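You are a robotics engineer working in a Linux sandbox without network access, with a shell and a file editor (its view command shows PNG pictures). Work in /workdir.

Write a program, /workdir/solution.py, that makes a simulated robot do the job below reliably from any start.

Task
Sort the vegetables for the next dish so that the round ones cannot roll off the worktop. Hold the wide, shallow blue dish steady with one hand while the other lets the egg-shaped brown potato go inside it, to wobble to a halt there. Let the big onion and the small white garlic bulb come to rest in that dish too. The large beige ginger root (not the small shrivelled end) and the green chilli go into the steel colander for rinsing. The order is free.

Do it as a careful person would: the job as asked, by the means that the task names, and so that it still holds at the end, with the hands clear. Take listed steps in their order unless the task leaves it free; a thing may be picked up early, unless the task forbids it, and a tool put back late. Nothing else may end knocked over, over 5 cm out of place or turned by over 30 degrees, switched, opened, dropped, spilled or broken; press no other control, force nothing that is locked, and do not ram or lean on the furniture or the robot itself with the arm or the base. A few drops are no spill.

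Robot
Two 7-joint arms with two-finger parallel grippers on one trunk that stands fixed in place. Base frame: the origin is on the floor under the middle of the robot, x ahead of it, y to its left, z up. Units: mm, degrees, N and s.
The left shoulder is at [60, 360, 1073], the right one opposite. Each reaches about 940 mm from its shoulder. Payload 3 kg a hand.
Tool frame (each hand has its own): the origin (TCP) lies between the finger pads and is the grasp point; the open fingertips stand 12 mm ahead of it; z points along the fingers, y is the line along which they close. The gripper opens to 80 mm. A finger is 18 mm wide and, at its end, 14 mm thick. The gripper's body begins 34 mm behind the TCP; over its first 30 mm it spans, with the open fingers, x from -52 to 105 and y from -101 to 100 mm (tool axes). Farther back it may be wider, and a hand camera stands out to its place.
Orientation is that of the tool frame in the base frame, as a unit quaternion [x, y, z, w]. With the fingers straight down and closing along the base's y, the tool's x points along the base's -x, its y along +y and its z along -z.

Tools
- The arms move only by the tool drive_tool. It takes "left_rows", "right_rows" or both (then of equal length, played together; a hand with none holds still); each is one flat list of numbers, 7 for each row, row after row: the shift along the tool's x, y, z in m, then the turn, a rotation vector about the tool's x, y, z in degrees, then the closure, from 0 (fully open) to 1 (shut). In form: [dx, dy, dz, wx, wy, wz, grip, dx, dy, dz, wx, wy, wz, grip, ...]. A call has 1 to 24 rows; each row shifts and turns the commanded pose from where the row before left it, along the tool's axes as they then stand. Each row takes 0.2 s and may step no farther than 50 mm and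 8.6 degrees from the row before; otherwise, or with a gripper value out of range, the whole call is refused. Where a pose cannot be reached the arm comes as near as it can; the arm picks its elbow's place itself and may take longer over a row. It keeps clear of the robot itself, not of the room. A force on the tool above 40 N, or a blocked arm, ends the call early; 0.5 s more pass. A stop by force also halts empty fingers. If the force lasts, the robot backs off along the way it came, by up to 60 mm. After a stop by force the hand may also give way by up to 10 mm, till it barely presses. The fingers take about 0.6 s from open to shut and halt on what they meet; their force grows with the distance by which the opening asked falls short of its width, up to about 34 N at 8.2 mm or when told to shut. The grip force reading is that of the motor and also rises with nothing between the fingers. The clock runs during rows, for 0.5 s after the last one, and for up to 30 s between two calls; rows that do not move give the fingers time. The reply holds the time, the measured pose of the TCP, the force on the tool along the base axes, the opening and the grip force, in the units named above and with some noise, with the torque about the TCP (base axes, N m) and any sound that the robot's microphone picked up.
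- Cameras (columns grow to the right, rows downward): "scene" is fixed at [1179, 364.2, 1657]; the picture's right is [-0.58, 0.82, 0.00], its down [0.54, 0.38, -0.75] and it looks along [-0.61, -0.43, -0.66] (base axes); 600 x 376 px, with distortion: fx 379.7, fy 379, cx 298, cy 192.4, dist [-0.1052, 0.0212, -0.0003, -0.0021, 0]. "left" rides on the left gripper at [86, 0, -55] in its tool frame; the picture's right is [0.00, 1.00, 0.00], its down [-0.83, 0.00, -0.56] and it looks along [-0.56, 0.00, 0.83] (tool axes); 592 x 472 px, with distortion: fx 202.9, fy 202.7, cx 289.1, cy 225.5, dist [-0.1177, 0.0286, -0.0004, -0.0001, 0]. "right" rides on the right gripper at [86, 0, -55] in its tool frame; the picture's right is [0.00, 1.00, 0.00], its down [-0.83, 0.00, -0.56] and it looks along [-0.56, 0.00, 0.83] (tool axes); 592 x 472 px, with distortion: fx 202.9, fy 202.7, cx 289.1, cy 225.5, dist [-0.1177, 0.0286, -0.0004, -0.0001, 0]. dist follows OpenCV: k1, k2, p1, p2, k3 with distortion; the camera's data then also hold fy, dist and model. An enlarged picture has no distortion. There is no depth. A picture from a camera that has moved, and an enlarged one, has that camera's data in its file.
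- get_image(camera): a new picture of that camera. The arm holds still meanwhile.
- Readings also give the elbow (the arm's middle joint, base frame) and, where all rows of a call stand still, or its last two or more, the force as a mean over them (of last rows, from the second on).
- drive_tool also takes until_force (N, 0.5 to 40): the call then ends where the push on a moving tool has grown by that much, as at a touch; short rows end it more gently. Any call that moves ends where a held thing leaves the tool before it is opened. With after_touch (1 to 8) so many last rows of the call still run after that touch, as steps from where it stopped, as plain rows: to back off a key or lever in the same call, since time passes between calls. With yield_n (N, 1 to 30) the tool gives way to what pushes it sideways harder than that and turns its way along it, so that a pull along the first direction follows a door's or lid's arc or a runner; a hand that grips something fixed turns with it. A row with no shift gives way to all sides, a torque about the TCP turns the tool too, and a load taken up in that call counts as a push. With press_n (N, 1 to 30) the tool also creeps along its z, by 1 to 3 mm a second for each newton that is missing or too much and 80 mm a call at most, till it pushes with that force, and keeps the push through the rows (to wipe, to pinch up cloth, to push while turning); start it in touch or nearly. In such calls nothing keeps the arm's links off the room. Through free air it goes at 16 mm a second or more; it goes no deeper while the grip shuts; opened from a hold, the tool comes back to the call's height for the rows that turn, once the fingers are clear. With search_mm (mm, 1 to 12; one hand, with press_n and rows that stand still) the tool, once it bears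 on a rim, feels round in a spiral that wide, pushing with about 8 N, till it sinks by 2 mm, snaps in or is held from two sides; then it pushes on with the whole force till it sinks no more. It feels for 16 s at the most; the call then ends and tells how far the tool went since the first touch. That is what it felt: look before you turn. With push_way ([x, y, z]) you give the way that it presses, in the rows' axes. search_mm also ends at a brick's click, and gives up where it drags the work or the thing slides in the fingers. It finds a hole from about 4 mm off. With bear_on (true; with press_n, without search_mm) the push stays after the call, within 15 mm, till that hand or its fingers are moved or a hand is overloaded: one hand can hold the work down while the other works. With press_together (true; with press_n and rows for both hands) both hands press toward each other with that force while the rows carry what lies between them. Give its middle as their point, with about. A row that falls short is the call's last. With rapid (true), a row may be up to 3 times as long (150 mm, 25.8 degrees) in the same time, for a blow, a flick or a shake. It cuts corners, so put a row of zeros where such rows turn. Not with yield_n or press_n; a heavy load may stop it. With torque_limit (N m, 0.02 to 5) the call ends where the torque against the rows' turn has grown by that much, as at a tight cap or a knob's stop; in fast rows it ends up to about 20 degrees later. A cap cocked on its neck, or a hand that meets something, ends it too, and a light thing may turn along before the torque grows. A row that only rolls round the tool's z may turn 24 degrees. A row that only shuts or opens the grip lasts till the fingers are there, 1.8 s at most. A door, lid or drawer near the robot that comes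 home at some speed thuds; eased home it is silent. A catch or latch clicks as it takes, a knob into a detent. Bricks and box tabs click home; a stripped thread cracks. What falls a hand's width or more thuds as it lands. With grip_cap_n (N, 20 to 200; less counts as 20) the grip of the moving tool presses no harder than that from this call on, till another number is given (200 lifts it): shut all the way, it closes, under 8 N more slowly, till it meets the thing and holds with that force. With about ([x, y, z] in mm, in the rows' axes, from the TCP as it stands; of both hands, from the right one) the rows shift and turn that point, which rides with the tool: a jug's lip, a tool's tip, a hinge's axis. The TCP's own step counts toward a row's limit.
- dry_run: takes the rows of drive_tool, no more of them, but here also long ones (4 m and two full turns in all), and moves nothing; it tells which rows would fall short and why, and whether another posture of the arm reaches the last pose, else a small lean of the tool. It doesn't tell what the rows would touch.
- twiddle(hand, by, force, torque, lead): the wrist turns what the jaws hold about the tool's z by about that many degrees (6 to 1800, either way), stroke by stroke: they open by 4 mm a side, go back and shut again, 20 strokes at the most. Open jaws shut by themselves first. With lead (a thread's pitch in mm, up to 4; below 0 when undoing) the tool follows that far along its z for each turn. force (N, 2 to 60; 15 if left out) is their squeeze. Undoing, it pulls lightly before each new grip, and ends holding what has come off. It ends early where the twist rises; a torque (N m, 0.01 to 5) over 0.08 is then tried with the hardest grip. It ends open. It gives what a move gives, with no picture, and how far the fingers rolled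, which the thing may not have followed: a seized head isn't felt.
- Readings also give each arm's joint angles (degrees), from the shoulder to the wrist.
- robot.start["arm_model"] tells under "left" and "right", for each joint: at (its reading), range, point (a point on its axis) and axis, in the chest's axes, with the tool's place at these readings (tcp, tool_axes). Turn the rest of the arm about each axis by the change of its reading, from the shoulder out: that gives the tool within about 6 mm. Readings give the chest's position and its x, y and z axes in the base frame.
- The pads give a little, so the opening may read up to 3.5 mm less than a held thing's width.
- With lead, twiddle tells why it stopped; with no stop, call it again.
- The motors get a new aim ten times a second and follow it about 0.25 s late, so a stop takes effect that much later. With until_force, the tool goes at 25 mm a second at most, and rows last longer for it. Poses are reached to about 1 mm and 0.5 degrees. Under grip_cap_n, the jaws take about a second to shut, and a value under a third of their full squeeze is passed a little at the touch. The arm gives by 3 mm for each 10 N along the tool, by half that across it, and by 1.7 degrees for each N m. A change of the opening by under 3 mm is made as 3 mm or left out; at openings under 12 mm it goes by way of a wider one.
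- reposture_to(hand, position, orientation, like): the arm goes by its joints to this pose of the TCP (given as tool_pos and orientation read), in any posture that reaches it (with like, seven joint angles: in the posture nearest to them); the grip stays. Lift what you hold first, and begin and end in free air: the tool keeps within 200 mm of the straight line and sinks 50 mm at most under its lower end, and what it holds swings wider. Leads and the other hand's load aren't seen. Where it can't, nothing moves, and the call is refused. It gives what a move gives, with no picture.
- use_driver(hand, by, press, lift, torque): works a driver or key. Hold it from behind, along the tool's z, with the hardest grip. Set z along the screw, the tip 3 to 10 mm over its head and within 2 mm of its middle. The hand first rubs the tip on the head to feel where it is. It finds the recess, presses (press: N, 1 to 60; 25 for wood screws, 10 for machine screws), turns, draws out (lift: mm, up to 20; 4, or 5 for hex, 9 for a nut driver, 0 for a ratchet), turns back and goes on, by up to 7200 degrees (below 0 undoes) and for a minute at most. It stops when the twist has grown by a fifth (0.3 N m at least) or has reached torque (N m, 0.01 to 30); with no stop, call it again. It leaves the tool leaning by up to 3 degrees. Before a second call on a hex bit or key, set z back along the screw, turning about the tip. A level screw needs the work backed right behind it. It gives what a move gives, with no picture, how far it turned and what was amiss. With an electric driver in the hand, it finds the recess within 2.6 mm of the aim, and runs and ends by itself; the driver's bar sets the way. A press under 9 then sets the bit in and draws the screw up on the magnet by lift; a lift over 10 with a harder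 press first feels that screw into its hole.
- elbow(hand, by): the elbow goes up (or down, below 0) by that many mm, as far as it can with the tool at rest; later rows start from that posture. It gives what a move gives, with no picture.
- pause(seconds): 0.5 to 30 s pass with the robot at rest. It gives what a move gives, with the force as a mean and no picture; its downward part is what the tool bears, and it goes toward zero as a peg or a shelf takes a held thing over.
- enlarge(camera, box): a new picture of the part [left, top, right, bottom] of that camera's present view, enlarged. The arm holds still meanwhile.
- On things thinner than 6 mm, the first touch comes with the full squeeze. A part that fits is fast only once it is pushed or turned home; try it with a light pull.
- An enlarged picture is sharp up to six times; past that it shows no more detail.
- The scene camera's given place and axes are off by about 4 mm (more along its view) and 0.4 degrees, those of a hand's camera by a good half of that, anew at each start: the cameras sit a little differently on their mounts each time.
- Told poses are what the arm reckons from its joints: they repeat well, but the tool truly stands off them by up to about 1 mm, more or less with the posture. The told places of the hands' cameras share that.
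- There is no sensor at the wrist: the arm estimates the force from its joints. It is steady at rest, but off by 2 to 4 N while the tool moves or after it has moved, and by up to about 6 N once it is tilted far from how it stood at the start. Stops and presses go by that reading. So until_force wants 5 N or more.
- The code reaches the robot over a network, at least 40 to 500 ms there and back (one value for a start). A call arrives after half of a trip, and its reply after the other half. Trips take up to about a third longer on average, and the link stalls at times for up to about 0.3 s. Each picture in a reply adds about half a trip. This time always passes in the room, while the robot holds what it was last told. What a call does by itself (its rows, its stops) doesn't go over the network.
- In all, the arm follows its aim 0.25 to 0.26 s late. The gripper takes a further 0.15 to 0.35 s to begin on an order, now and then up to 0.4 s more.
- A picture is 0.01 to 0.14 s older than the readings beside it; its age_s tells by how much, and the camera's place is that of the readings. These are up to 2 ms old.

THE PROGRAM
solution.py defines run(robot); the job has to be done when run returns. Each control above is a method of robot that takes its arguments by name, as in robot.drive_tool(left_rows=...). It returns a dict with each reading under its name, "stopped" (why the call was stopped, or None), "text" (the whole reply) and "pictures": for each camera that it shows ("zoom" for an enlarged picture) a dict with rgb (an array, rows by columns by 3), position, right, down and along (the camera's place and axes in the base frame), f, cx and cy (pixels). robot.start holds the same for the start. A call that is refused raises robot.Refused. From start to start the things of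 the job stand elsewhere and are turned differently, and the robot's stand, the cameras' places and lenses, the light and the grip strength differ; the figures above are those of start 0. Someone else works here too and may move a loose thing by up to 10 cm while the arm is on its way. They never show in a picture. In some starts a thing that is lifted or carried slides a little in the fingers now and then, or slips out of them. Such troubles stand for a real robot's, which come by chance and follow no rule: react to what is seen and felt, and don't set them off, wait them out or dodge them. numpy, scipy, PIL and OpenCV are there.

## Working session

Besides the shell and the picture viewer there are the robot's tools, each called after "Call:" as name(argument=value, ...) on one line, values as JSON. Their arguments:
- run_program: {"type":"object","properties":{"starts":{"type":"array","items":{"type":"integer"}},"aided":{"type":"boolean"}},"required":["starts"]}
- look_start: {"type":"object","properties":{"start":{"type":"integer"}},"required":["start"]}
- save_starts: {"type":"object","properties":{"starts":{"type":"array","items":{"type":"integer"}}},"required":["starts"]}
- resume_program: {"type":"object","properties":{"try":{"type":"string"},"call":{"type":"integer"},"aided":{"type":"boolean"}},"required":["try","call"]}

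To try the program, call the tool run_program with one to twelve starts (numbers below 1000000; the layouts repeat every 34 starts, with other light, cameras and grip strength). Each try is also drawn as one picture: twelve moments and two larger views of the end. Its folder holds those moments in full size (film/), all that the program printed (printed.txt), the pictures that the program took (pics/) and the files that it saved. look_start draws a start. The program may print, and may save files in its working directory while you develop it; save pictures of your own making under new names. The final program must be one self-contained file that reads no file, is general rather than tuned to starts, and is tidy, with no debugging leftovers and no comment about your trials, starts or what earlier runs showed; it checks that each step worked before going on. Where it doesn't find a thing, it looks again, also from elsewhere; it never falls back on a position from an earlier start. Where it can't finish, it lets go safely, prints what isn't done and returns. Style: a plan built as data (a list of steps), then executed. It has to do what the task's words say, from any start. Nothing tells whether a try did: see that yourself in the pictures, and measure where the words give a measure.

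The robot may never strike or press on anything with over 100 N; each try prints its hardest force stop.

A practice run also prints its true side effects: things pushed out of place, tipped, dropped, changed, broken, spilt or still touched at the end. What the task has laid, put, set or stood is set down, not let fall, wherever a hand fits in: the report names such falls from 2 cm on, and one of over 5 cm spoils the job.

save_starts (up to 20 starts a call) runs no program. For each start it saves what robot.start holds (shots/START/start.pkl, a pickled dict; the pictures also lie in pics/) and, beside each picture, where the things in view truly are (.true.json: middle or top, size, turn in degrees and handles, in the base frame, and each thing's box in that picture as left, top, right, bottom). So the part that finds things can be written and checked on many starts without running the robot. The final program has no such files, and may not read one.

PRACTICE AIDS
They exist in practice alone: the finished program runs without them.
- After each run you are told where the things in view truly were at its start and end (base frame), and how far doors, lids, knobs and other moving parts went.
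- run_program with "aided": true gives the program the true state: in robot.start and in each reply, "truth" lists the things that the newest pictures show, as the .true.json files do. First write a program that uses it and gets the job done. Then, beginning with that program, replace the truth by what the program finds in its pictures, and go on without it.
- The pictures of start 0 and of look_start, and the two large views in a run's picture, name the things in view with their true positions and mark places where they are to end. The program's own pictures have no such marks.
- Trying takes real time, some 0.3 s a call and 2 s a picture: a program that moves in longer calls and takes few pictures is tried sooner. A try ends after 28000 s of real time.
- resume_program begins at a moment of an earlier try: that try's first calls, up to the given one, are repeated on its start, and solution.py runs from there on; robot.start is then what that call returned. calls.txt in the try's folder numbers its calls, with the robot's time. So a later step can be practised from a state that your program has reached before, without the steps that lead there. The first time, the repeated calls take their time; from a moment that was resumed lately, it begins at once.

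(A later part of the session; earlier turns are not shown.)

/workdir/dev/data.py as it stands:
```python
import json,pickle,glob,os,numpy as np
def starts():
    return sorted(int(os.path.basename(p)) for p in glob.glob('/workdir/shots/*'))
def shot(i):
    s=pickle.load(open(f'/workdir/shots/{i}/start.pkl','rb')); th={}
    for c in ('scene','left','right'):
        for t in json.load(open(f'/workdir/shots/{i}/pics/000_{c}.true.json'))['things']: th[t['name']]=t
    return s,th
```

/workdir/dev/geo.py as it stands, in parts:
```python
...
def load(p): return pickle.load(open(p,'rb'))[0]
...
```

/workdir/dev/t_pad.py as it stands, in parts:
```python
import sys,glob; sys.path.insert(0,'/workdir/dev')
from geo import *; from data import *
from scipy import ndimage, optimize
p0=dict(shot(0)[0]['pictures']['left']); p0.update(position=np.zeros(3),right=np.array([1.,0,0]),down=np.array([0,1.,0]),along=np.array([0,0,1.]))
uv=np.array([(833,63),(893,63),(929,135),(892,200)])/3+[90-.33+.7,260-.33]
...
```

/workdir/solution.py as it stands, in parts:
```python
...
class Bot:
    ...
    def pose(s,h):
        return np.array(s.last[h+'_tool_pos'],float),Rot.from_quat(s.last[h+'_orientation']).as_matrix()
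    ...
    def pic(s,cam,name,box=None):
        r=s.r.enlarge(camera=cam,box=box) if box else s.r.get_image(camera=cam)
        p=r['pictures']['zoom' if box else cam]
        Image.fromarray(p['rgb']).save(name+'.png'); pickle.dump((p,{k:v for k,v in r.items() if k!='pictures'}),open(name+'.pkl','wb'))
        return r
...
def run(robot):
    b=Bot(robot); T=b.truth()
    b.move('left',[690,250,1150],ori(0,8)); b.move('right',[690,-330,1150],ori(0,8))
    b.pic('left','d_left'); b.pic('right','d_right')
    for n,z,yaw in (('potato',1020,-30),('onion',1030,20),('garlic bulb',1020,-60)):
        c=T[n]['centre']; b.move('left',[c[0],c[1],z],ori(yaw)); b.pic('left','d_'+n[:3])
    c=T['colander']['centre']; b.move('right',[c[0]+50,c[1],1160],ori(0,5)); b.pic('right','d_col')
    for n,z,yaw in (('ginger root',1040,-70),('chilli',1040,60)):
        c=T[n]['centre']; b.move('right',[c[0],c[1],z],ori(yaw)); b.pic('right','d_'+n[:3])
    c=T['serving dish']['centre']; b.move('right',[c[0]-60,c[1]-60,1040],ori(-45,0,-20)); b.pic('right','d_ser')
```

View /workdir/view/a.png

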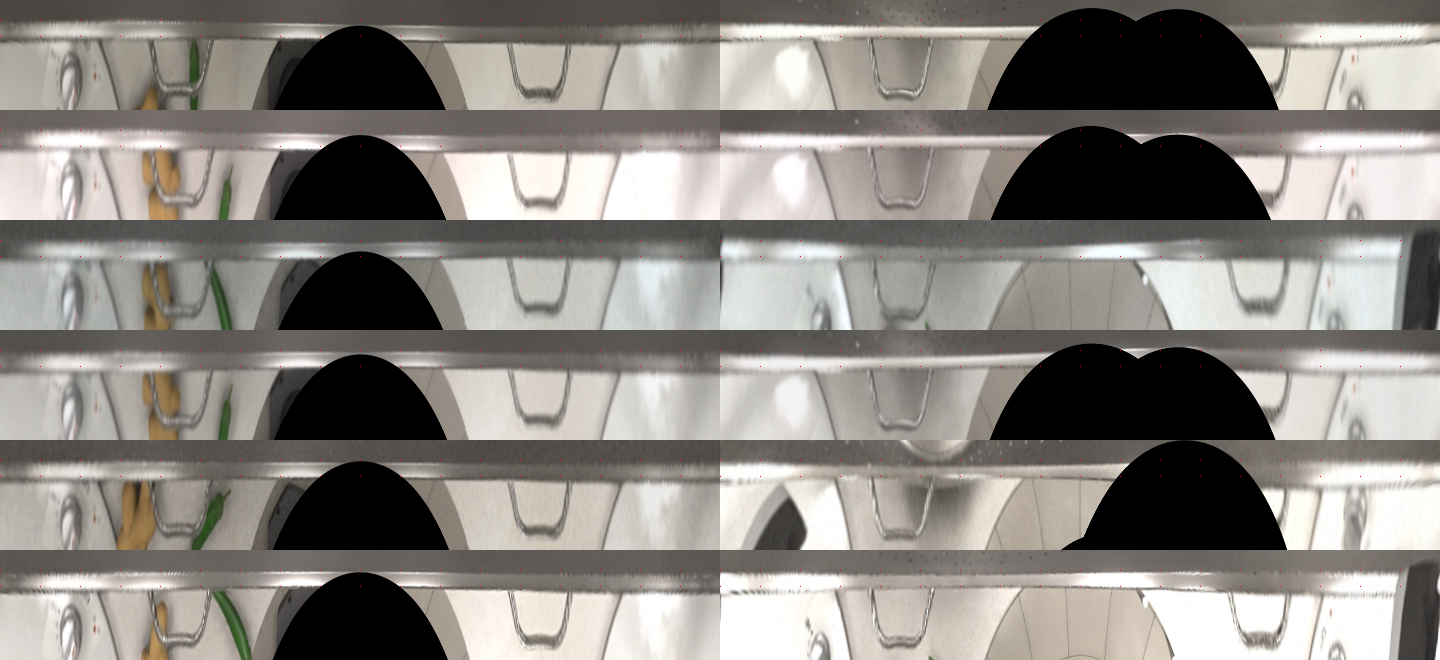

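```bash
cd /workdir
cat > dev/p1_data.py <<'EOF'
"""Sort the vegetables: the round ones into the blue dish, ginger and chilli into the colander.

The hand cameras find everything. What they see is drawn into a height map, over which the
hand's poses are chosen. Units are mm, degrees and N. A pose is (x, y, z, yaw, pitch, roll) of
the TCP in the base frame; with all angles zero the fingers point down and close along y.
"""
from dataclasses import dataclass

import cv2
import numpy as np
from scipy import ndimage
from scipy.spatial.transform import Rotation


# ---------------------------------------------------------------------------------- the plan

@dataclass(frozen=True)
class Step:
    vegetable: str
    vessel: str
    steadied: bool = False      # the other hand holds the vessel meanwhile


PLAN = [
    Step("chilli", "colander"),
    Step("ginger", "colander"),
    Step("potato", "dish", steadied=True),
    Step("onion", "dish"),
    Step("garlic", "dish"),
]


# ------------------------------------------------------------------ what the things are like

WORKTOP = 900.0
WORK_DEPTH = (450.0, 930.0)     # the range of x in which things are looked for
LOW_CLUTTER = 934.0             # hob, knobs, board and scale all end below this height


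@dataclass(frozen=True)
class Kind:
    """A vegetable. Its colours are log ratios, taken against the worktop's."""
    warm: tuple                 # range of red over blue
    green: tuple                # range of green over red and blue
    core: tuple                 # range of the radius of the largest circle in its outline
    length: tuple               # range of its outline's length
    waist: float                # height of its widest section
    top: float                  # height of its body
    tip: float                  # height of its highest point
    grip: float                 # height of the TCP that takes it
    squeeze: float
    rolls: bool


KINDS = {
    "potato": Kind((0.33, 1.0), (0.04, 0.2), (23, 42), (62, 112), 26, 53, 53, 29, 30, True),
    "onion": Kind((0.11, 0.36), (0.025, 0.12), (27, 46), (62, 100), 32, 66, 78, 46, 30, True),
    "garlic": Kind((0.03, 0.16), (-0.03, 0.028), (27, 27), (54, 54), 18, 42, 51, 23, 25, True),
    "ginger": Kind((0.30, 1.0), (0.04, 0.2), (10, 23), (68, 112), 13, 28, 28, 20, 30, False),
    "chilli": Kind((-0.15, 0.45), (0.17, 1.5), (5, 14), (75, 140), 10, 22, 22, 17, 20, False),
}

# The vessels' inner faces as (radius, height), from the middle to the rim.
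PROFILES = {
    "dish": np.array([(0, 905), (47, 905), (80, 940), (115, 945)], float),
    "colander": np.array([(0, 915), (55, 915), (71, 926), (82, 939), (92, 954), (99, 969),
                          (104.5, 984), (108.5, 998), (111, 1012), (112, 1025), (120, 1025)], float),
}
HANDLE_REACH, HANDLE_HALF_WIDTH = 151.0, 36.0


# -------------------------------------------------------------------- what the robot is like

SIDES = {"left": 1, "right": -1}
OTHER = {"left": "right", "right": "left"}
FULL_OPENING = 80.0

# Where each hand waits (the first pose), and from where it looks over the worktop.
LOOKOUTS = {
    "left": [(690, 250, 1170, 0, 8, 0), (690, 60, 1130, 0, 0, 0), (720, 370, 1110, 0, 0, 0),
             (620, 220, 1220, 0, 8, 0)],
    "right": [(690, -350, 1180, 0, 8, 0), (690, -170, 1130, 0, 0, 0), (680, -600, 1180, 0, 5, 0),
              (620, -300, 1230, 0, 8, 0)],
}

# The top and outer edges of a fully open finger pad, along the hand camera's own axes.
PAD_OUTLINE = np.array([(36.5, 25.8, 91.4), (46.6, 26.1, 91.4), (53.1, 38.0, 91.4), (47.4, 48.6, 91.4)])


def block(xs, ys, zs, spacing=5.0, far_xs=None):
    """Points on the faces of a block whose extent in x may taper to far_xs."""
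    counts = [int(np.ceil(abs(b - a) / spacing)) + 1 for a, b in (far_xs or xs, ys, zs)]
    unit = np.stack(np.meshgrid(*[np.linspace(0, 1, n) for n in counts]), -1).reshape(-1, 3)
    u, v, w = unit[((unit == 0) | (unit == 1)).any(1)].T
    low, high = np.outer(xs, 1 - w) + np.outer(far_xs or xs, w)
    return np.column_stack([low + u * (high - low), np.interp(v, (0, 1), ys), np.interp(w, (0, 1), zs)])


# The hand in its tool frame: the finger on the side of +y when shut, and all that is rigid.
FINGER = np.vstack([block((-9, 9), (0, 14), (12, -8), 4.5), block((-10, 10), (4, 20), (-8, -20)),
                    block((-11, 11), (6, 26), (-20, -34))])
BODY = np.vstack([
    block((-17, 17), (-101, 101), (-34, -64), 6, far_xs=(-26, 26)),      # palm
    block((-26, 26), (-102, 102), (-64, -100), 9, far_xs=(-32, 32)),
    block((-52, -30), (-18, 18), (-37, -80), 7),                         # box on its back
    block((78, 100), (-12, 12), (-47, -60), 6, far_xs=(76, 106)),        # camera
    block((30, 106), (-12, 12), (-60, -100), 9),
    block((-36, 36), (-92, 92), (-105, -160), 14),                       # wrist
    block((-48, 48), (-48, 48), (-105, -290), 16),
])


class Setback(Exception):
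    """A step didn't work, and may be tried again."""


def rotation(angles):
    """The tool's axes, as columns, for one or many (yaw, pitch, roll)."""
    turns = np.asarray(angles, float) * (1, -1, -1)
    return Rotation.from_euler("ZYX", turns, degrees=True).as_matrix() @ np.diag([-1.0, 1.0, -1.0])


def to_base(pose, points):
    return points @ rotation(pose[3:]).T + pose[:3]


def to_tool(pose, points):
    return (points - pose[:3]) @ rotation(pose[3:])


def fingers(opening):
    finger = FINGER + (0, opening / 2, 0)
    return np.vstack([finger, finger * (1, -1, 1)])


def heading(degrees):
    """Level unit vectors in the given directions."""
    angle = np.radians(degrees)
    return np.stack([np.cos(angle), np.sin(angle), np.zeros_like(angle)], -1)


def unit(vectors):
    return vectors / np.linalg.norm(vectors, axis=-1, keepdims=True)


def wrapped(degrees):
    return (degrees + 180) % 360 - 180


def level_gap(a, b):
    """The distance between points, seen from above."""
    return np.hypot(a[..., 0] - b[..., 0], a[..., 1] - b[..., 1])


def lattice(*axes):
    return np.stack(np.meshgrid(*axes, indexing="ij"), -1).astype(float)


EOF
cat > dev/p2_vision.py <<'EOF'
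# ------------------------------------------------------------------------------------ seeing

LIGHT, WARM, GREEN = range(3)
CHANNELS = np.array([(1 / 3, 1 / 3, 1 / 3), (1, 0, -1), (-0.5, 1, -0.5)], np.float32)


@dataclass
class Vessel:
    centre: np.ndarray          # the middle of its rim
    handles: float = None       # the direction of its handles, if it has any


@dataclass
class Vegetable:
    centre: np.ndarray          # the middle of its widest section
    spots: np.ndarray           # that section, as (x, y) from the centre
    bulge: np.ndarray           # its thickness at each spot, from 0 at the edge to 1
    vessel: str = None          # the vessel that it lies in

    def surface(self, rise):
        """Its upper face, or its lower one if rise is negative."""
        return self.centre + np.column_stack([self.spots, rise * self.bulge])


def to_pixels(picture, seen):
    """Column and row of points that are given along the camera's own axes."""
    x, y = (seen[..., i] / np.maximum(seen[..., 2], 1.0) for i in (0, 1))
    k1, k2, p1, p2, k3 = picture["dist"]
    r2 = x * x + y * y
    gain = 1 + r2 * (k1 + r2 * (k2 + r2 * k3))
    column = picture["f"] * (x * gain + 2 * p1 * x * y + p2 * (r2 + 2 * x * x)) + picture["cx"]
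    row = picture["fy"] * (y * gain + 2 * p2 * x * y + p1 * (r2 + 2 * y * y)) + picture["cy"]
    return np.clip(np.stack([column, row], -1) - 0.5, -1e4, 1e4)


def read_off(image, pixels):
    """The image's values at these pixels; NaN outside it."""
    places = pixels[..., ::-1].reshape(-1, 2).T
    return ndimage.map_coordinates(image, places, order=1, cval=np.nan).reshape(pixels.shape[:-1])


def climb(score, start, spans):
    """The best point near start, searched in ever finer lattices, and its score."""
    for span in spans:
        points = start + lattice(*[np.linspace(-s, s, 9 if s else 1) for s in span]).reshape(-1, 3)
        scores = score(points)
        start = points[scores.argmax()]
    return start, scores.max()


def mount_error(picture):
    """How far a hand camera sits off its told place, from where it sees the open pads."""
    shade = np.sqrt(cv2.GaussianBlur(picture["rgb"].mean(-1), (0, 0), 0.8))
    sides = np.diff(PAD_OUTLINE, axis=0)
    edge = PAD_OUTLINE[:-1] + np.linspace(0.2, 0.8, 8)[:, None, None] * sides
    outward = 0.7 * unit(np.cross(sides, (0, 0, 1)))
    outside, inside = (np.vstack([p.reshape(-1, 3), p.reshape(-1, 3) * (-1, 1, 1)])
                       for p in (edge + outward, edge - outward))

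    def contrast(errors):
        light, dark = (read_off(shade, to_pixels(picture, p - errors[:, None])) for p in (outside, inside))
        return np.tanh((light - dark) / 4).mean(1)

    errors = lattice(np.arange(-6, 6.1, 0.8), np.arange(-6, 6.1, 0.8), np.arange(-9, 9.1, 1.8)).reshape(-1, 3)
    error, match = climb(contrast, errors[contrast(errors).argmax()], [(0.8, 0.8, 1.6)])
    return error if match > 0.35 else np.zeros(3)


class View:
    """A hand camera's picture, from which colours are read at points of the room."""

    def __init__(self, picture, error, own_parts):
        self.picture = picture
        self.axes = np.array([picture["right"], picture["down"], picture["along"]])
        self.origin = picture["position"] + error @ self.axes
        rgb = cv2.GaussianBlur(picture["rgb"].astype(np.float32), (0, 0), 1.0)
        colours = np.log(rgb + 8) @ CHANNELS.T
        hidden = np.zeros(rgb.shape[:2], np.uint8)
        for part in own_parts:
            cv2.fillConvexPoly(hidden, cv2.convexHull(self.pixels(part).round().astype(np.int32)), 1)
        colours[cv2.dilate(hidden, np.ones((7, 7), np.uint8)) > 0] = np.nan
        self.colours = colours - self.worktop_colour(colours, rgb.max(-1))

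    def worktop_colour(self, colours, brightest):
        pixels = self.pixels(self.plane(WORKTOP, 6.0, front=WORK_DEPTH[0] + 100))
        found = np.stack([read_off(colours[..., c], pixels) for c in range(3)], -1)
        plain = (abs(found[..., WARM] - 0.07) < 0.2) & (abs(found[..., GREEN]) < 0.06)
        unclipped = plain & (read_off(brightest, pixels) < 250)
        found = found[unclipped if unclipped.sum() > 50 else plain]
        if len(found) == 0:
            return np.array([5.3, 0.07, 0.01], np.float32)
        return np.median(found[found[:, LIGHT] >= np.percentile(found[:, LIGHT], 40)], 0)

    def pixels(self, points):
        return to_pixels(self.picture, (points - self.origin) @ self.axes.T)

    def colour(self, points, channel):
        return read_off(self.colours[..., channel], self.pixels(points))

    def plane(self, height, spacing, front=WORK_DEPTH[0]):
        """A level lattice over the part of the worktop that lies under the camera."""
        reach = np.clip(1.3 * (self.origin[2] - height), 250, 480)
        xs = np.arange(front, WORK_DEPTH[1], spacing)
        ys = np.round(self.origin[1]) + np.arange(-reach, reach, spacing)
        return lattice(xs, ys, [height])[:, :, 0]

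    def slid_to(self, points, height):
        """The points moved along their lines of sight to another height."""
        rays = points - self.origin
        return self.origin + rays * ((height - self.origin[2]) / rays[..., 2:])

    def ring_steps(self, centres, spokes, radius, gap, channel):
        """By how much a colour rises outward across rings, at each spoke."""
        inner, outer = (self.colour(centres[:, None] + spokes * r, channel) for r in (radius - gap, radius + gap))
        return outer - inner


def ring_mean(values, least):
    """The mean round each ring, lowered where less than the share least of it is in view."""
    seen = np.isfinite(values).sum(-1)
    return np.nansum(values, -1) / np.maximum(seen, least * values.shape[-1])


def find_dish(view):
    spokes = heading(np.arange(0, 360, 5))

    def rim(centres, gap=1.5, every=1):
        return ring_mean(np.tanh(view.ring_steps(centres, spokes[::every], 114.0, gap, WARM)), 0.5)

    centres = view.plane(944.0, 8.0).reshape(-1, 3)
    centre, _ = climb(lambda c: rim(c, 4), centres[rim(centres, 8, 3).argmax()], [(10, 10, 0)])
    centre, _ = climb(rim, centre, [(4, 4, 0), (1, 1, 0)])
    return Vessel(centre) if rim(centre[None], 4)[0] > 0.45 else None


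def find_colander(view):
    spokes = heading(np.arange(0, 360, 3))

    def bowl(centres, gap=6, every=1):
        steps = view.ring_steps(centres, spokes[::every], 115.0, gap, LIGHT)
        grey = abs(view.colour(centres[:, None] + 105 * spokes[::every], WARM)) < 0.15
        return ring_mean(np.tanh(steps / 0.2) * grey, 0.45)

    def rim(centres):
        inner = np.tanh(view.ring_steps(centres, spokes, 112.0, 1.5, LIGHT) / 0.2)
        outer = np.tanh(view.ring_steps(centres, spokes, 119.5, 1.0, LIGHT) / 0.2)
        return ring_mean(inner + abs(outer), 0.45)

    centres = view.plane(1022.0, 7.0).reshape(-1, 3)
    centre, match = climb(bowl, centres[bowl(centres, 9, 4).argmax()], [(8, 8, 0)])
    centre, sharpness = climb(rim, centre, [(5, 5, 0), (1, 1, 0)])
    if match < 0.6 or sharpness < 0.45:
        return None
    return Vessel(centre, find_handles(view, centre))


def find_handles(view, centre):
    """The direction in which thin wires stand out from the rim; None if there are none in view."""
    ways = np.arange(0, 360, 2.0)
    out, aside = heading(ways)[:, None], heading(ways + 90)[:, None]
    along = np.linspace(0, 1, 8)[:, None]
    wires = [(146 * out + (40 * along - 20) * aside, out)]
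    wires += [((122 + 16 * along) * out + side * (32 - 2 * along) * aside, aside) for side in (-1, 1)]
    ridges = []
    for wire, across in wires:
        cuts = np.stack([view.colour(centre + wire + shift * across, LIGHT) for shift in (-5, -2, 0, 2, 5)])
        ridges.append(np.tanh((np.minimum(cuts[0], cuts[-1]) - cuts[1:-1].min(0)) / 0.1))
    both = np.hstack(ridges).reshape(2, len(ways) // 2, -1)
    scores = ring_mean(np.hstack(both), 0.5)
    return ways[scores.argmax()] if scores.max() > 0.3 else None


def coloured(view, points, warm, green):
    warmth, greenness = view.colour(points, WARM), view.colour(points, GREEN)
    return (warm[0] < warmth) & (warmth < warm[1]) & (green[0] < greenness) & (greenness < green[1])


def depth_in(mask):
    return cv2.distanceTransform(mask.astype(np.uint8), cv2.DIST_L2, cv2.DIST_MASK_PRECISE)


def patches(mask, neck):
    """The parts of a mask that hang together by more than a neck of that radius."""
    cores, _ = ndimage.label(depth_in(mask) > neck)
    pad = int(2 * neck) + 4
    for label, box in enumerate(ndimage.find_objects(cores), 1):
        window = tuple(slice(max(s.start - pad, 0), s.stop + pad) for s in box)
        yield window, mask[window] & (depth_in(cores[window] != label) <= 1.4 * neck + 2)


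def outline_seen(view, kind, points, mask):
    """The vegetable with this outline on a level lattice, freed of the slant of the view."""
    rays = points[mask] - view.origin
    sight = np.average(unit(rays), 0, np.linalg.norm(rays, axis=1) ** -3)
    centre = view.slid_to(view.origin + sight, points[0, 0, 2])
    spots = points[mask][:, :2] - points[mask][:, :2].mean(0)
    away = sight[:2] / (np.linalg.norm(sight[:2]) + 1e-9)
    smear = kind.top / 2 * np.linalg.norm(sight[:2]) / abs(sight[2])
    shrink = np.sqrt(max(1 - (smear / (2 * np.std(spots @ away))) ** 2, 0.4))
    spots -= (1 - shrink) * np.outer(spots @ away, away)
    depth = depth_in(np.pad(mask, 1))[1:-1, 1:-1][mask]
    return Vegetable(centre, spots, np.sqrt(1 - (1 - depth / depth.max()) ** 2))


def find_by_outline(view, kind):
    """All whole patches of this vegetable's colour and shape, the largest first."""
    points = view.plane(WORKTOP + kind.waist, 1.0)
    mask = coloured(view, points, kind.warm, kind.green)
    if kind.warm[0] > 0.25:
        mask &= ~wooden(view, points)
    mask = ndimage.binary_fill_holes(ndimage.binary_closing(mask, iterations=2))
    in_view = depth_in(np.pad(np.isfinite(view.colour(points, LIGHT)), 1))[1:-1, 1:-1] > 4
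    found = []
    for window, patch in patches(mask, 0.55 * kind.core[0]):
        core = depth_in(np.pad(patch, 1)).max()
        if kind.core[0] <= core <= kind.core[1] and in_view[window][patch].all():
            seen = outline_seen(view, kind, points[window], patch)
            length = np.ptp(seen.spots @ heading(np.arange(0, 180, 10))[:, :2].T, axis=0).max()
            plump = patch.sum() / cv2.contourArea(cv2.convexHull(np.argwhere(patch)))
            if kind.length[0] <= length <= kind.length[1] and (plump > 0.92 or not kind.rolls):
                found.append(seen)
    return sorted(found, key=lambda seen: -len(seen.spots))


def wooden(view, points):
    """Where the picture shows wood, which is redder than potato and ginger."""
    warmth, greenness = (ndimage.uniform_filter(np.nan_to_num(view.colour(points, c)), 7) for c in (WARM, GREEN))
    return (warmth > 0.3) & (greenness < 0.115 * warmth)


def find_garlic(view, kind):
    """White on white, the garlic is found as a ball that is a little warmer than its ground."""
    radius = kind.core[0]
    turns = heading(np.arange(0, 360, 10))

    def spokes(centres):
        sight = unit(centres - view.origin)
        first = unit(np.cross(sight, (1, 0, 0)))
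        return turns[:, :1] * first[:, None] + turns[:, 1:2] * np.cross(sight, first)[:, None]

    def ball(centres, gap):
        rays = spokes(centres)
        inside = np.hstack([centres[:, None] + share * radius * rays[:, ::2] for share in (0.3, 0.65)])
        edge = ring_mean(np.tanh(-view.ring_steps(centres, rays, radius, gap, WARM) / 0.06), 1.0)
        return edge * coloured(view, inside, kind.warm, kind.green).mean(1)

    centres = view.plane(WORKTOP + kind.waist + 2, 4.0).reshape(-1, 3)
    centres = centres[coloured(view, centres, kind.warm, kind.green)]
    if len(centres) == 0:
        return []
    centre, match = climb(lambda c: ball(c, 6), centres[ball(centres, 7).argmax()], [(4, 4, 0)])
    centre, _ = climb(lambda c: ball(c, 2.5), centre, [(4, 4, 0), (1, 1, 0)])
    spots = lattice(*[np.arange(-radius, radius + 1)] * 2).reshape(-1, 2)
    spots = spots[np.hypot(*spots.T) <= radius]
    bulge = np.sqrt(1 - (np.hypot(*spots.T) / radius) ** 2)
    return [Vegetable(centre - (0, 0, 2), spots, bulge)] if match > 0.35 else []


def find_vegetable(view, name, vessels):
    """The vegetable at the height at which it rests, on the worktop or in a vessel; or None."""
    kind = KINDS[name]
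    for seen in (find_garlic if name == "garlic" else find_by_outline)(view, kind):
        for vessel_name, vessel in vessels.items():
            profile = PROFILES[vessel_name]
            at_rim = view.slid_to(seen.centre, max(profile[-1, 1], seen.centre[2]))
            if level_gap(at_rim, vessel.centre) < profile[-1, 0] - 8:
                seen.vessel = vessel_name
                for _ in range(3):
                    underside = seen.surface(-kind.waist)
                    sunk = np.interp(level_gap(underside, vessel.centre), *profile.T) - underside[:, 2]
                    seen.centre = view.slid_to(seen.centre, seen.centre[2] + 0.7 * sunk.max())
        if level_gap(seen.centre, view.origin) < 1.35 * (view.origin[2] - seen.centre[2]):
            return seen
    return None


def find_clutter(view):
    """Points on top of the other things on the worktop: the board, and the chayotes on it."""
    board, fruit = view.plane(WORKTOP + 23, 2.0), view.plane(WORKTOP + 55, 2.0)
    found = [np.zeros((0, 3))]
    for points, mask, rise in ((board, wooden(view, board), 0),
                               (fruit, coloured(view, fruit, (0.35, 1.0), (0.22, 1.0)), 31)):
        found += [points[window][patch] + (0, 0, rise) for window, patch in patches(mask, 7)]
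    return np.vstack(found)


def find_wall(view):
    """The y of the dark seam along which the worktop meets the side wall, or None."""
    ys = view.origin[1] + np.arange(120, 480, 2.0)
    light = view.colour(lattice(np.arange(620, 800, 6.0), ys, [WORKTOP])[:, :, 0], LIGHT)
    seam = np.nan_to_num(np.minimum(light[:, :-16], light[:, 16:]) - light[:, 8:-8])
    depth = np.percentile(seam, 30, axis=0)
    return ys[8 + depth.argmax()] if depth.max() > 0.02 else None


EOF
cat > dev/t_vis.py <<'EOF'
import sys,glob,time; sys.path.insert(0,'/workdir/dev')
from data import *
src=open('/workdir/dev/p1_data.py').read()+open('/workdir/dev/p2_vision.py').read()
exec(src)
TN={'potato':'potato','onion':'onion','garlic':'garlic bulb','ginger':'ginger root','chilli':'chilli','dish':'serving dish','colander':'colander'}
np.set_printoptions(precision=1,suppress=True,linewidth=200)
def mkview(p,err,opening=80):
    A=np.array([p['right'],p['down'],p['along']]); At=np.array([[0,1,0],[-.828,0,-.561],[-.561,0,.828]])
    R=A.T@At; t=p['position']-R@[86,0,-55]; f=fingers(opening)
    parts=[f[f[:,1]>0],f[f[:,1]<0],BODY[(BODY[:,0]<30)&(BODY[:,2]>-65)]]
    return View(p,err,[q@R.T+t for q in parts])
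def check(tag,v,th,must,E):
    ves={}
    for n,f in (('dish',find_dish),('colander',find_colander)):
        r=f(v)
        if r: ves[n]=r
    res=dict(ves); res.update({n:find_vegetable(v,n,ves) for n in KINDS})
    for n in TN:
        r=res.get(n); t=th.get(TN[n])
        if r is None:
            if n in must: print(tag,'MISS',n)
            continue
        if t is None: print(tag,'no truth',n,r.centre); continue
        e=r.centre[:2]-t['centre'][:2]
        if np.hypot(*e)>(16 if n in('chilli','ginger') else 6): print(tag,'BAD',n,e)
        elif n in must: E.setdefault(n,[]).append(e)
        if n=='colander' and n in must and (r.handles is None or abs(wrapped(2*(r.handles-t['yaw'])))>10): print(tag,'handles',r.handles,t['yaw'])
def report(E):
    for n,e in E.items(): e=np.array(e); print(n,len(e),'mean',e.mean(0),'sd',e.std(0),'max',abs(e).max(0))
if __name__=='__main__':
    E={};E2={}; t0=time.time()
    for s in (37,51,85,104,119,105,69,117):
        s0,th0=shot(s); err={c:mount_error(s0['pictures'][c]) for c in ('left','right')}
        for n,c,must in (('left','left',['potato','onion','garlic']),('right','right',['ginger','chilli','colander','dish']),('pot','left',['potato']),('oni','left',['onion']),('gar','left',['garlic']),('col','right',['colander']),('gin','right',['ginger']),('chi','right',['chilli']),('ser','right',['dish'])):
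            p,r=pickle.load(open(f'/workdir/runs/008_start{s}/d_{n}.pkl','rb')); th=dict(th0); th.update({t['name']:t for t in r['truth']})
            v=mkview(p,err[c]); check(f'{s} {n}',v,th,must,E if len(must)>1 else E2)
            if n=='left': print(s,'wall',find_wall(v),len(find_clutter(v)))
    report(E); report(E2); print(time.time()-t0)
EOF
python3 dev/t_vis.py
```

```text
37 wall 592.70502 10724
37 pot BAD potato [-6.2  3.7]
37 pot BAD garlic [-274.  160.]
37 chi BAD garlic [-270.5 -334. ]
51 wall 593.9957999999999 10867
51 pot BAD potato [-6.  2.]
51 oni BAD garlic [ 1.8 -5.8]
51 gin BAD garlic [-157. -610.]
51 chi BAD garlic [-163.2 -651. ]
85 wall 595.10128 10729
85 pot BAD potato [-6.7  3. ]
85 chi BAD garlic [-160.5 -652.8]
104 wall 642.00036 6348
104 right BAD garlic [ -58.5 -451.1]
104 chi BAD garlic [-138.8 -366.5]
119 wall 596.40614 10106
119 pot BAD potato [-5.8  3.9]
119 gin BAD garlic [-154.8 -609. ]
119 chi BAD garlic [-162.  -648.8]
105 wall 594.49816 10669
105 pot BAD potato [-5.8  4.4]
105 pot BAD garlic [-273.  161.]
105 gar BAD dish [-4.5 -4.8]
105 chi BAD garlic [-271.5 -334.5]
69 wall 545.09944 5560
69 right BAD garlic [-157.2 -446. ]
69 col handles None -90.0
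69 chi BAD garlic [-155.  -407.8]
117 wall 643.60358 6700
117 oni BAD potato [1.2 7.5]
117 chi BAD garlic [-196.  -453.2]
117 ser BAD garlic [-128.2 -315.2]
potato 8 mean [0.5 0.7] sd [0.7 2.4] max [1.8 3.7]
onion 8 mean [-1.1 -0.4] sd [0.8 2.5] max [2.2 4.8]
garlic 8 mean [-0.1 -0.3] sd [1.2 1.2] max [2.  2.5]
ginger 8 mean [-1.9 -2.5] sd [2.9 3.3] max [7.1 6.1]
chilli 8 mean [-0.1 -3.1] sd [1.2 2.2] max [2.3 5.1]
dish 8 mean [0.4 0.1] sd [0.8 1. ] max [1.5 1.8]
colander 8 mean [-0.7  0. ] sd [1.1 0.8] max [3.  1.3]
onion 8 mean [-1.8 -0.7] sd [0.5 0.9] max [2.8 1.8]
garlic 8 mean [-1.   2.7] sd [0.3 1. ] max [1.5 4.8]
colander 8 mean [ 0.5 -0.5] sd [0.9 0.7] max [1.5 1.5]
ginger 8 mean [-2.2  2.1] sd [2.8 2.5] max [5.4 5.6]
chilli 8 mean [-1.3 -5.3] sd [2.1 3.5] max [4.2 8.3]
dish 8 mean [ 0.  -0.1] sd [0.6 0.4] max [1.  0.8]
potato 3 mean [-0.9  4.2] sd [1.8 1.3] max [3.4 5.7]
31.697798490524292
```

```bash
cd /workdir && ls -la . dev runs | head -120 && cat dev/p1_data.py
```

```text
.:
total 40
drwxr-xr-x  8 agent agent 4096 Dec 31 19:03 .
drwxr-xr-x 22 root  root  4096 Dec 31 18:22 ..
drwxr-xr-x  2 agent agent 4096 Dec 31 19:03 dev
drwxr-xr-x  2 agent agent 4096 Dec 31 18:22 pics
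drwxr-xr-x 13 agent agent 4096 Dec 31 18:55 runs
drwxr-xr-x 82 agent agent 4096 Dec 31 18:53 shots
-rw-r--r--  1 agent agent 2811 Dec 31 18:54 solution.py
drwxr-xr-x  3 agent agent 4096 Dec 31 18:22 start0
drwxr-xr-x  2 agent agent 4096 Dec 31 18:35 view

dev:
total 88
drwxr-xr-x 2 agent agent  4096 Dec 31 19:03 .
drwxr-xr-x 8 agent agent  4096 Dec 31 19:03 ..
-rw-r--r-- 1 agent agent   379 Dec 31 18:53 data.py
-rw-r--r-- 1 agent agent   862 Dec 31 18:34 e1.py
-rw-r--r-- 1 agent agent  1498 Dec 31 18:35 e2.py
-rw-r--r-- 1 agent agent  1793 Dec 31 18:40 e3.py
-rw-r--r-- 1 agent agent   730 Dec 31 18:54 e4.py
-rw-r--r-- 1 agent agent  1117 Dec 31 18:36 geo.py
-rw-r--r-- 1 agent agent  2206 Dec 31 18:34 lib0.py
-rw-r--r-- 1 agent agent  2081 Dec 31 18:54 lib0q.py
-rw-r--r-- 1 agent agent   318 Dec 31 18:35 mont.py
-rw-r--r-- 1 agent agent  6057 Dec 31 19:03 p1_data.py
-rw-r--r-- 1 agent agent 14196 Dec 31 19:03 p2_vision.py
-rw-r--r-- 1 agent agent  1128 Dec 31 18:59 pads.py
-rw-r--r-- 1 agent agent  1485 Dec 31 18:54 stats.py
-rw-r--r-- 1 agent agent  2357 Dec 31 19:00 t_pad.py
-rw-r--r-- 1 agent agent  2418 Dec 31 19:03 t_vis.py
-rw-r--r-- 1 agent agent   606 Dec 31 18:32 table.py

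runs:
total 52
drwxr-xr-x 13 agent agent 4096 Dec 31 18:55 .
drwxr-xr-x  8 agent agent 4096 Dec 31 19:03 ..
drwxr-xr-x  4 agent agent 4096 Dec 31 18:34 002_start14
drwxr-xr-x  4 agent agent 4096 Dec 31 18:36 003_start16
drwxr-xr-x  4 agent agent 4096 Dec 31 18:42 004_start0
drwxr-xr-x  4 agent agent 4096 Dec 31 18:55 008_start104
drwxr-xr-x  4 agent agent 4096 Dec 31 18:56 008_start105
drwxr-xr-x  4 agent agent 4096 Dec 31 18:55 008_start117
drwxr-xr-x  4 agent agent 4096 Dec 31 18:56 008_start119
drwxr-xr-x  4 agent agent 4096 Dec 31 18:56 008_start37
drwxr-xr-x  4 agent agent 4096 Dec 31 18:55 008_start51
drwxr-xr-x  4 agent agent 4096 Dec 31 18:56 008_start69
drwxr-xr-x  4 agent agent 4096 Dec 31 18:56 008_start85
"""Sort the vegetables: the round ones into the blue dish, ginger and chilli into the colander.

The hand cameras find everything. What they see is drawn into a height map, over which the
hand's poses are chosen. Units are mm, degrees and N. A pose is (x, y, z, yaw, pitch, roll) of
the TCP in the base frame; with all angles zero the fingers point down and close along y.
"""
from dataclasses import dataclass

import cv2
import numpy as np
from scipy import ndimage
from scipy.spatial.transform import Rotation


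# ---------------------------------------------------------------------------------- the plan

@dataclass(frozen=True)
class Step:
    vegetable: str
    vessel: str
    steadied: bool = False      # the other hand holds the vessel meanwhile


PLAN = [
    Step("chilli", "colander"),
    Step("ginger", "colander"),
    Step("potato", "dish", steadied=True),
    Step("onion", "dish"),
    Step("garlic", "dish"),
]


# ------------------------------------------------------------------ what the things are like

WORKTOP = 900.0
WORK_DEPTH = (450.0, 930.0)     # the range of x in which things are looked for
LOW_CLUTTER = 934.0             # hob, knobs, board and scale all end below this height


@dataclass(frozen=True)
class Kind:
    """A vegetable. Its colours are log ratios, taken against the worktop's."""
    warm: tuple                 # range of red over blue
    green: tuple                # range of green over red and blue
    core: tuple                 # range of the radius of the largest circle in its outline
    length: tuple               # range of its outline's length
    waist: float                # height of its widest section
    top: float                  # height of its body
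    tip: float                  # height of its highest point
    grip: float                 # height of the TCP that takes it
    squeeze: float
    rolls: bool


KINDS = {
    "potato": Kind((0.33, 1.0), (0.04, 0.2), (23, 42), (62, 112), 26, 53, 53, 29, 30, True),
    "onion": Kind((0.11, 0.36), (0.025, 0.12), (27, 46), (62, 100), 32, 66, 78, 46, 30, True),
    "garlic": Kind((0.03, 0.16), (-0.03, 0.028), (27, 27), (54, 54), 18, 42, 51, 23, 25, True),
    "ginger": Kind((0.30, 1.0), (0.04, 0.2), (10, 23), (68, 112), 13, 28, 28, 20, 30, False),
    "chilli": Kind((-0.15, 0.45), (0.17, 1.5), (5, 14), (75, 140), 10, 22, 22, 17, 20, False),
}

# The vessels' inner faces as (radius, height), from the middle to the rim.
PROFILES = {
    "dish": np.array([(0, 905), (47, 905), (80, 940), (115, 945)], float),
    "colander": np.array([(0, 915), (55, 915), (71, 926), (82, 939), (92, 954), (99, 969),
                          (104.5, 984), (108.5, 998), (111, 1012), (112, 1025), (120, 1025)], float),
}
HANDLE_REACH, HANDLE_HALF_WIDTH = 151.0, 36.0


# -------------------------------------------------------------------- what the robot is like

SIDES = {"left": 1, "right": -1}
OTHER = {"left": "right", "right": "left"}
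FULL_OPENING = 80.0

# Where each hand waits (the first pose), and from where it looks over the worktop.
LOOKOUTS = {
    "left": [(690, 250, 1170, 0, 8, 0), (690, 60, 1130, 0, 0, 0), (720, 370, 1110, 0, 0, 0),
             (620, 220, 1220, 0, 8, 0)],
    "right": [(690, -350, 1180, 0, 8, 0), (690, -170, 1130, 0, 0, 0), (680, -600, 1180, 0, 5, 0),
              (620, -300, 1230, 0, 8, 0)],
}

# The top and outer edges of a fully open finger pad, along the hand camera's own axes.
PAD_OUTLINE = np.array([(36.5, 25.8, 91.4), (46.6, 26.1, 91.4), (53.1, 38.0, 91.4), (47.4, 48.6, 91.4)])


def block(xs, ys, zs, spacing=5.0, far_xs=None):
    """Points on the faces of a block whose extent in x may taper to far_xs."""
    counts = [int(np.ceil(abs(b - a) / spacing)) + 1 for a, b in (far_xs or xs, ys, zs)]
    unit = np.stack(np.meshgrid(*[np.linspace(0, 1, n) for n in counts]), -1).reshape(-1, 3)
    u, v, w = unit[((unit == 0) | (unit == 1)).any(1)].T
    low, high = np.outer(xs, 1 - w) + np.outer(far_xs or xs, w)
    return np.column_stack([low + u * (high - low), np.interp(v, (0, 1), ys), np.interp(w, (0, 1), zs)])


# The hand in its tool frame: the finger on the side of +y when shut, and all that is rigid.
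FINGER = np.vstack([block((-9, 9), (0, 14), (12, -8), 4.5), block((-10, 10), (4, 20), (-8, -20)),
                    block((-11, 11), (6, 26), (-20, -34))])
BODY = np.vstack([
    block((-17, 17), (-101, 101), (-34, -64), 6, far_xs=(-26, 26)),      # palm
    block((-26, 26), (-102, 102), (-64, -100), 9, far_xs=(-32, 32)),
    block((-52, -30), (-18, 18), (-37, -80), 7),                         # box on its back
    block((78, 100), (-12, 12), (-47, -60), 6, far_xs=(76, 106)),        # camera
    block((30, 106), (-12, 12), (-60, -100), 9),
    block((-36, 36), (-92, 92), (-105, -160), 14),                       # wrist
    block((-48, 48), (-48, 48), (-105, -290), 16),
])


class Setback(Exception):
    """A step didn't work, and may be tried again."""


def rotation(angles):
    """The tool's axes, as columns, for one or many (yaw, pitch, roll)."""
    turns = np.asarray(angles, float) * (1, -1, -1)
    return Rotation.from_euler("ZYX", turns, degrees=True).as_matrix() @ np.diag([-1.0, 1.0, -1.0])


def to_base(pose, points):
    return points @ rotation(pose[3:]).T + pose[:3]


def to_tool(pose, points):
    return (points - pose[:3]) @ rotation(pose[3:])


def fingers(opening):
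    finger = FINGER + (0, opening / 2, 0)
    return np.vstack([finger, finger * (1, -1, 1)])


def heading(degrees):
    """Level unit vectors in the given directions."""
    angle = np.radians(degrees)
    return np.stack([np.cos(angle), np.sin(angle), np.zeros_like(angle)], -1)


def unit(vectors):
    return vectors / np.linalg.norm(vectors, axis=-1, keepdims=True)


def wrapped(degrees):
    return (degrees + 180) % 360 - 180


def level_gap(a, b):
    """The distance between points, seen from above."""
    return np.hypot(a[..., 0] - b[..., 0], a[..., 1] - b[..., 1])


def lattice(*axes):
    return np.stack(np.meshgrid(*axes, indexing="ij"), -1).astype(float)
```

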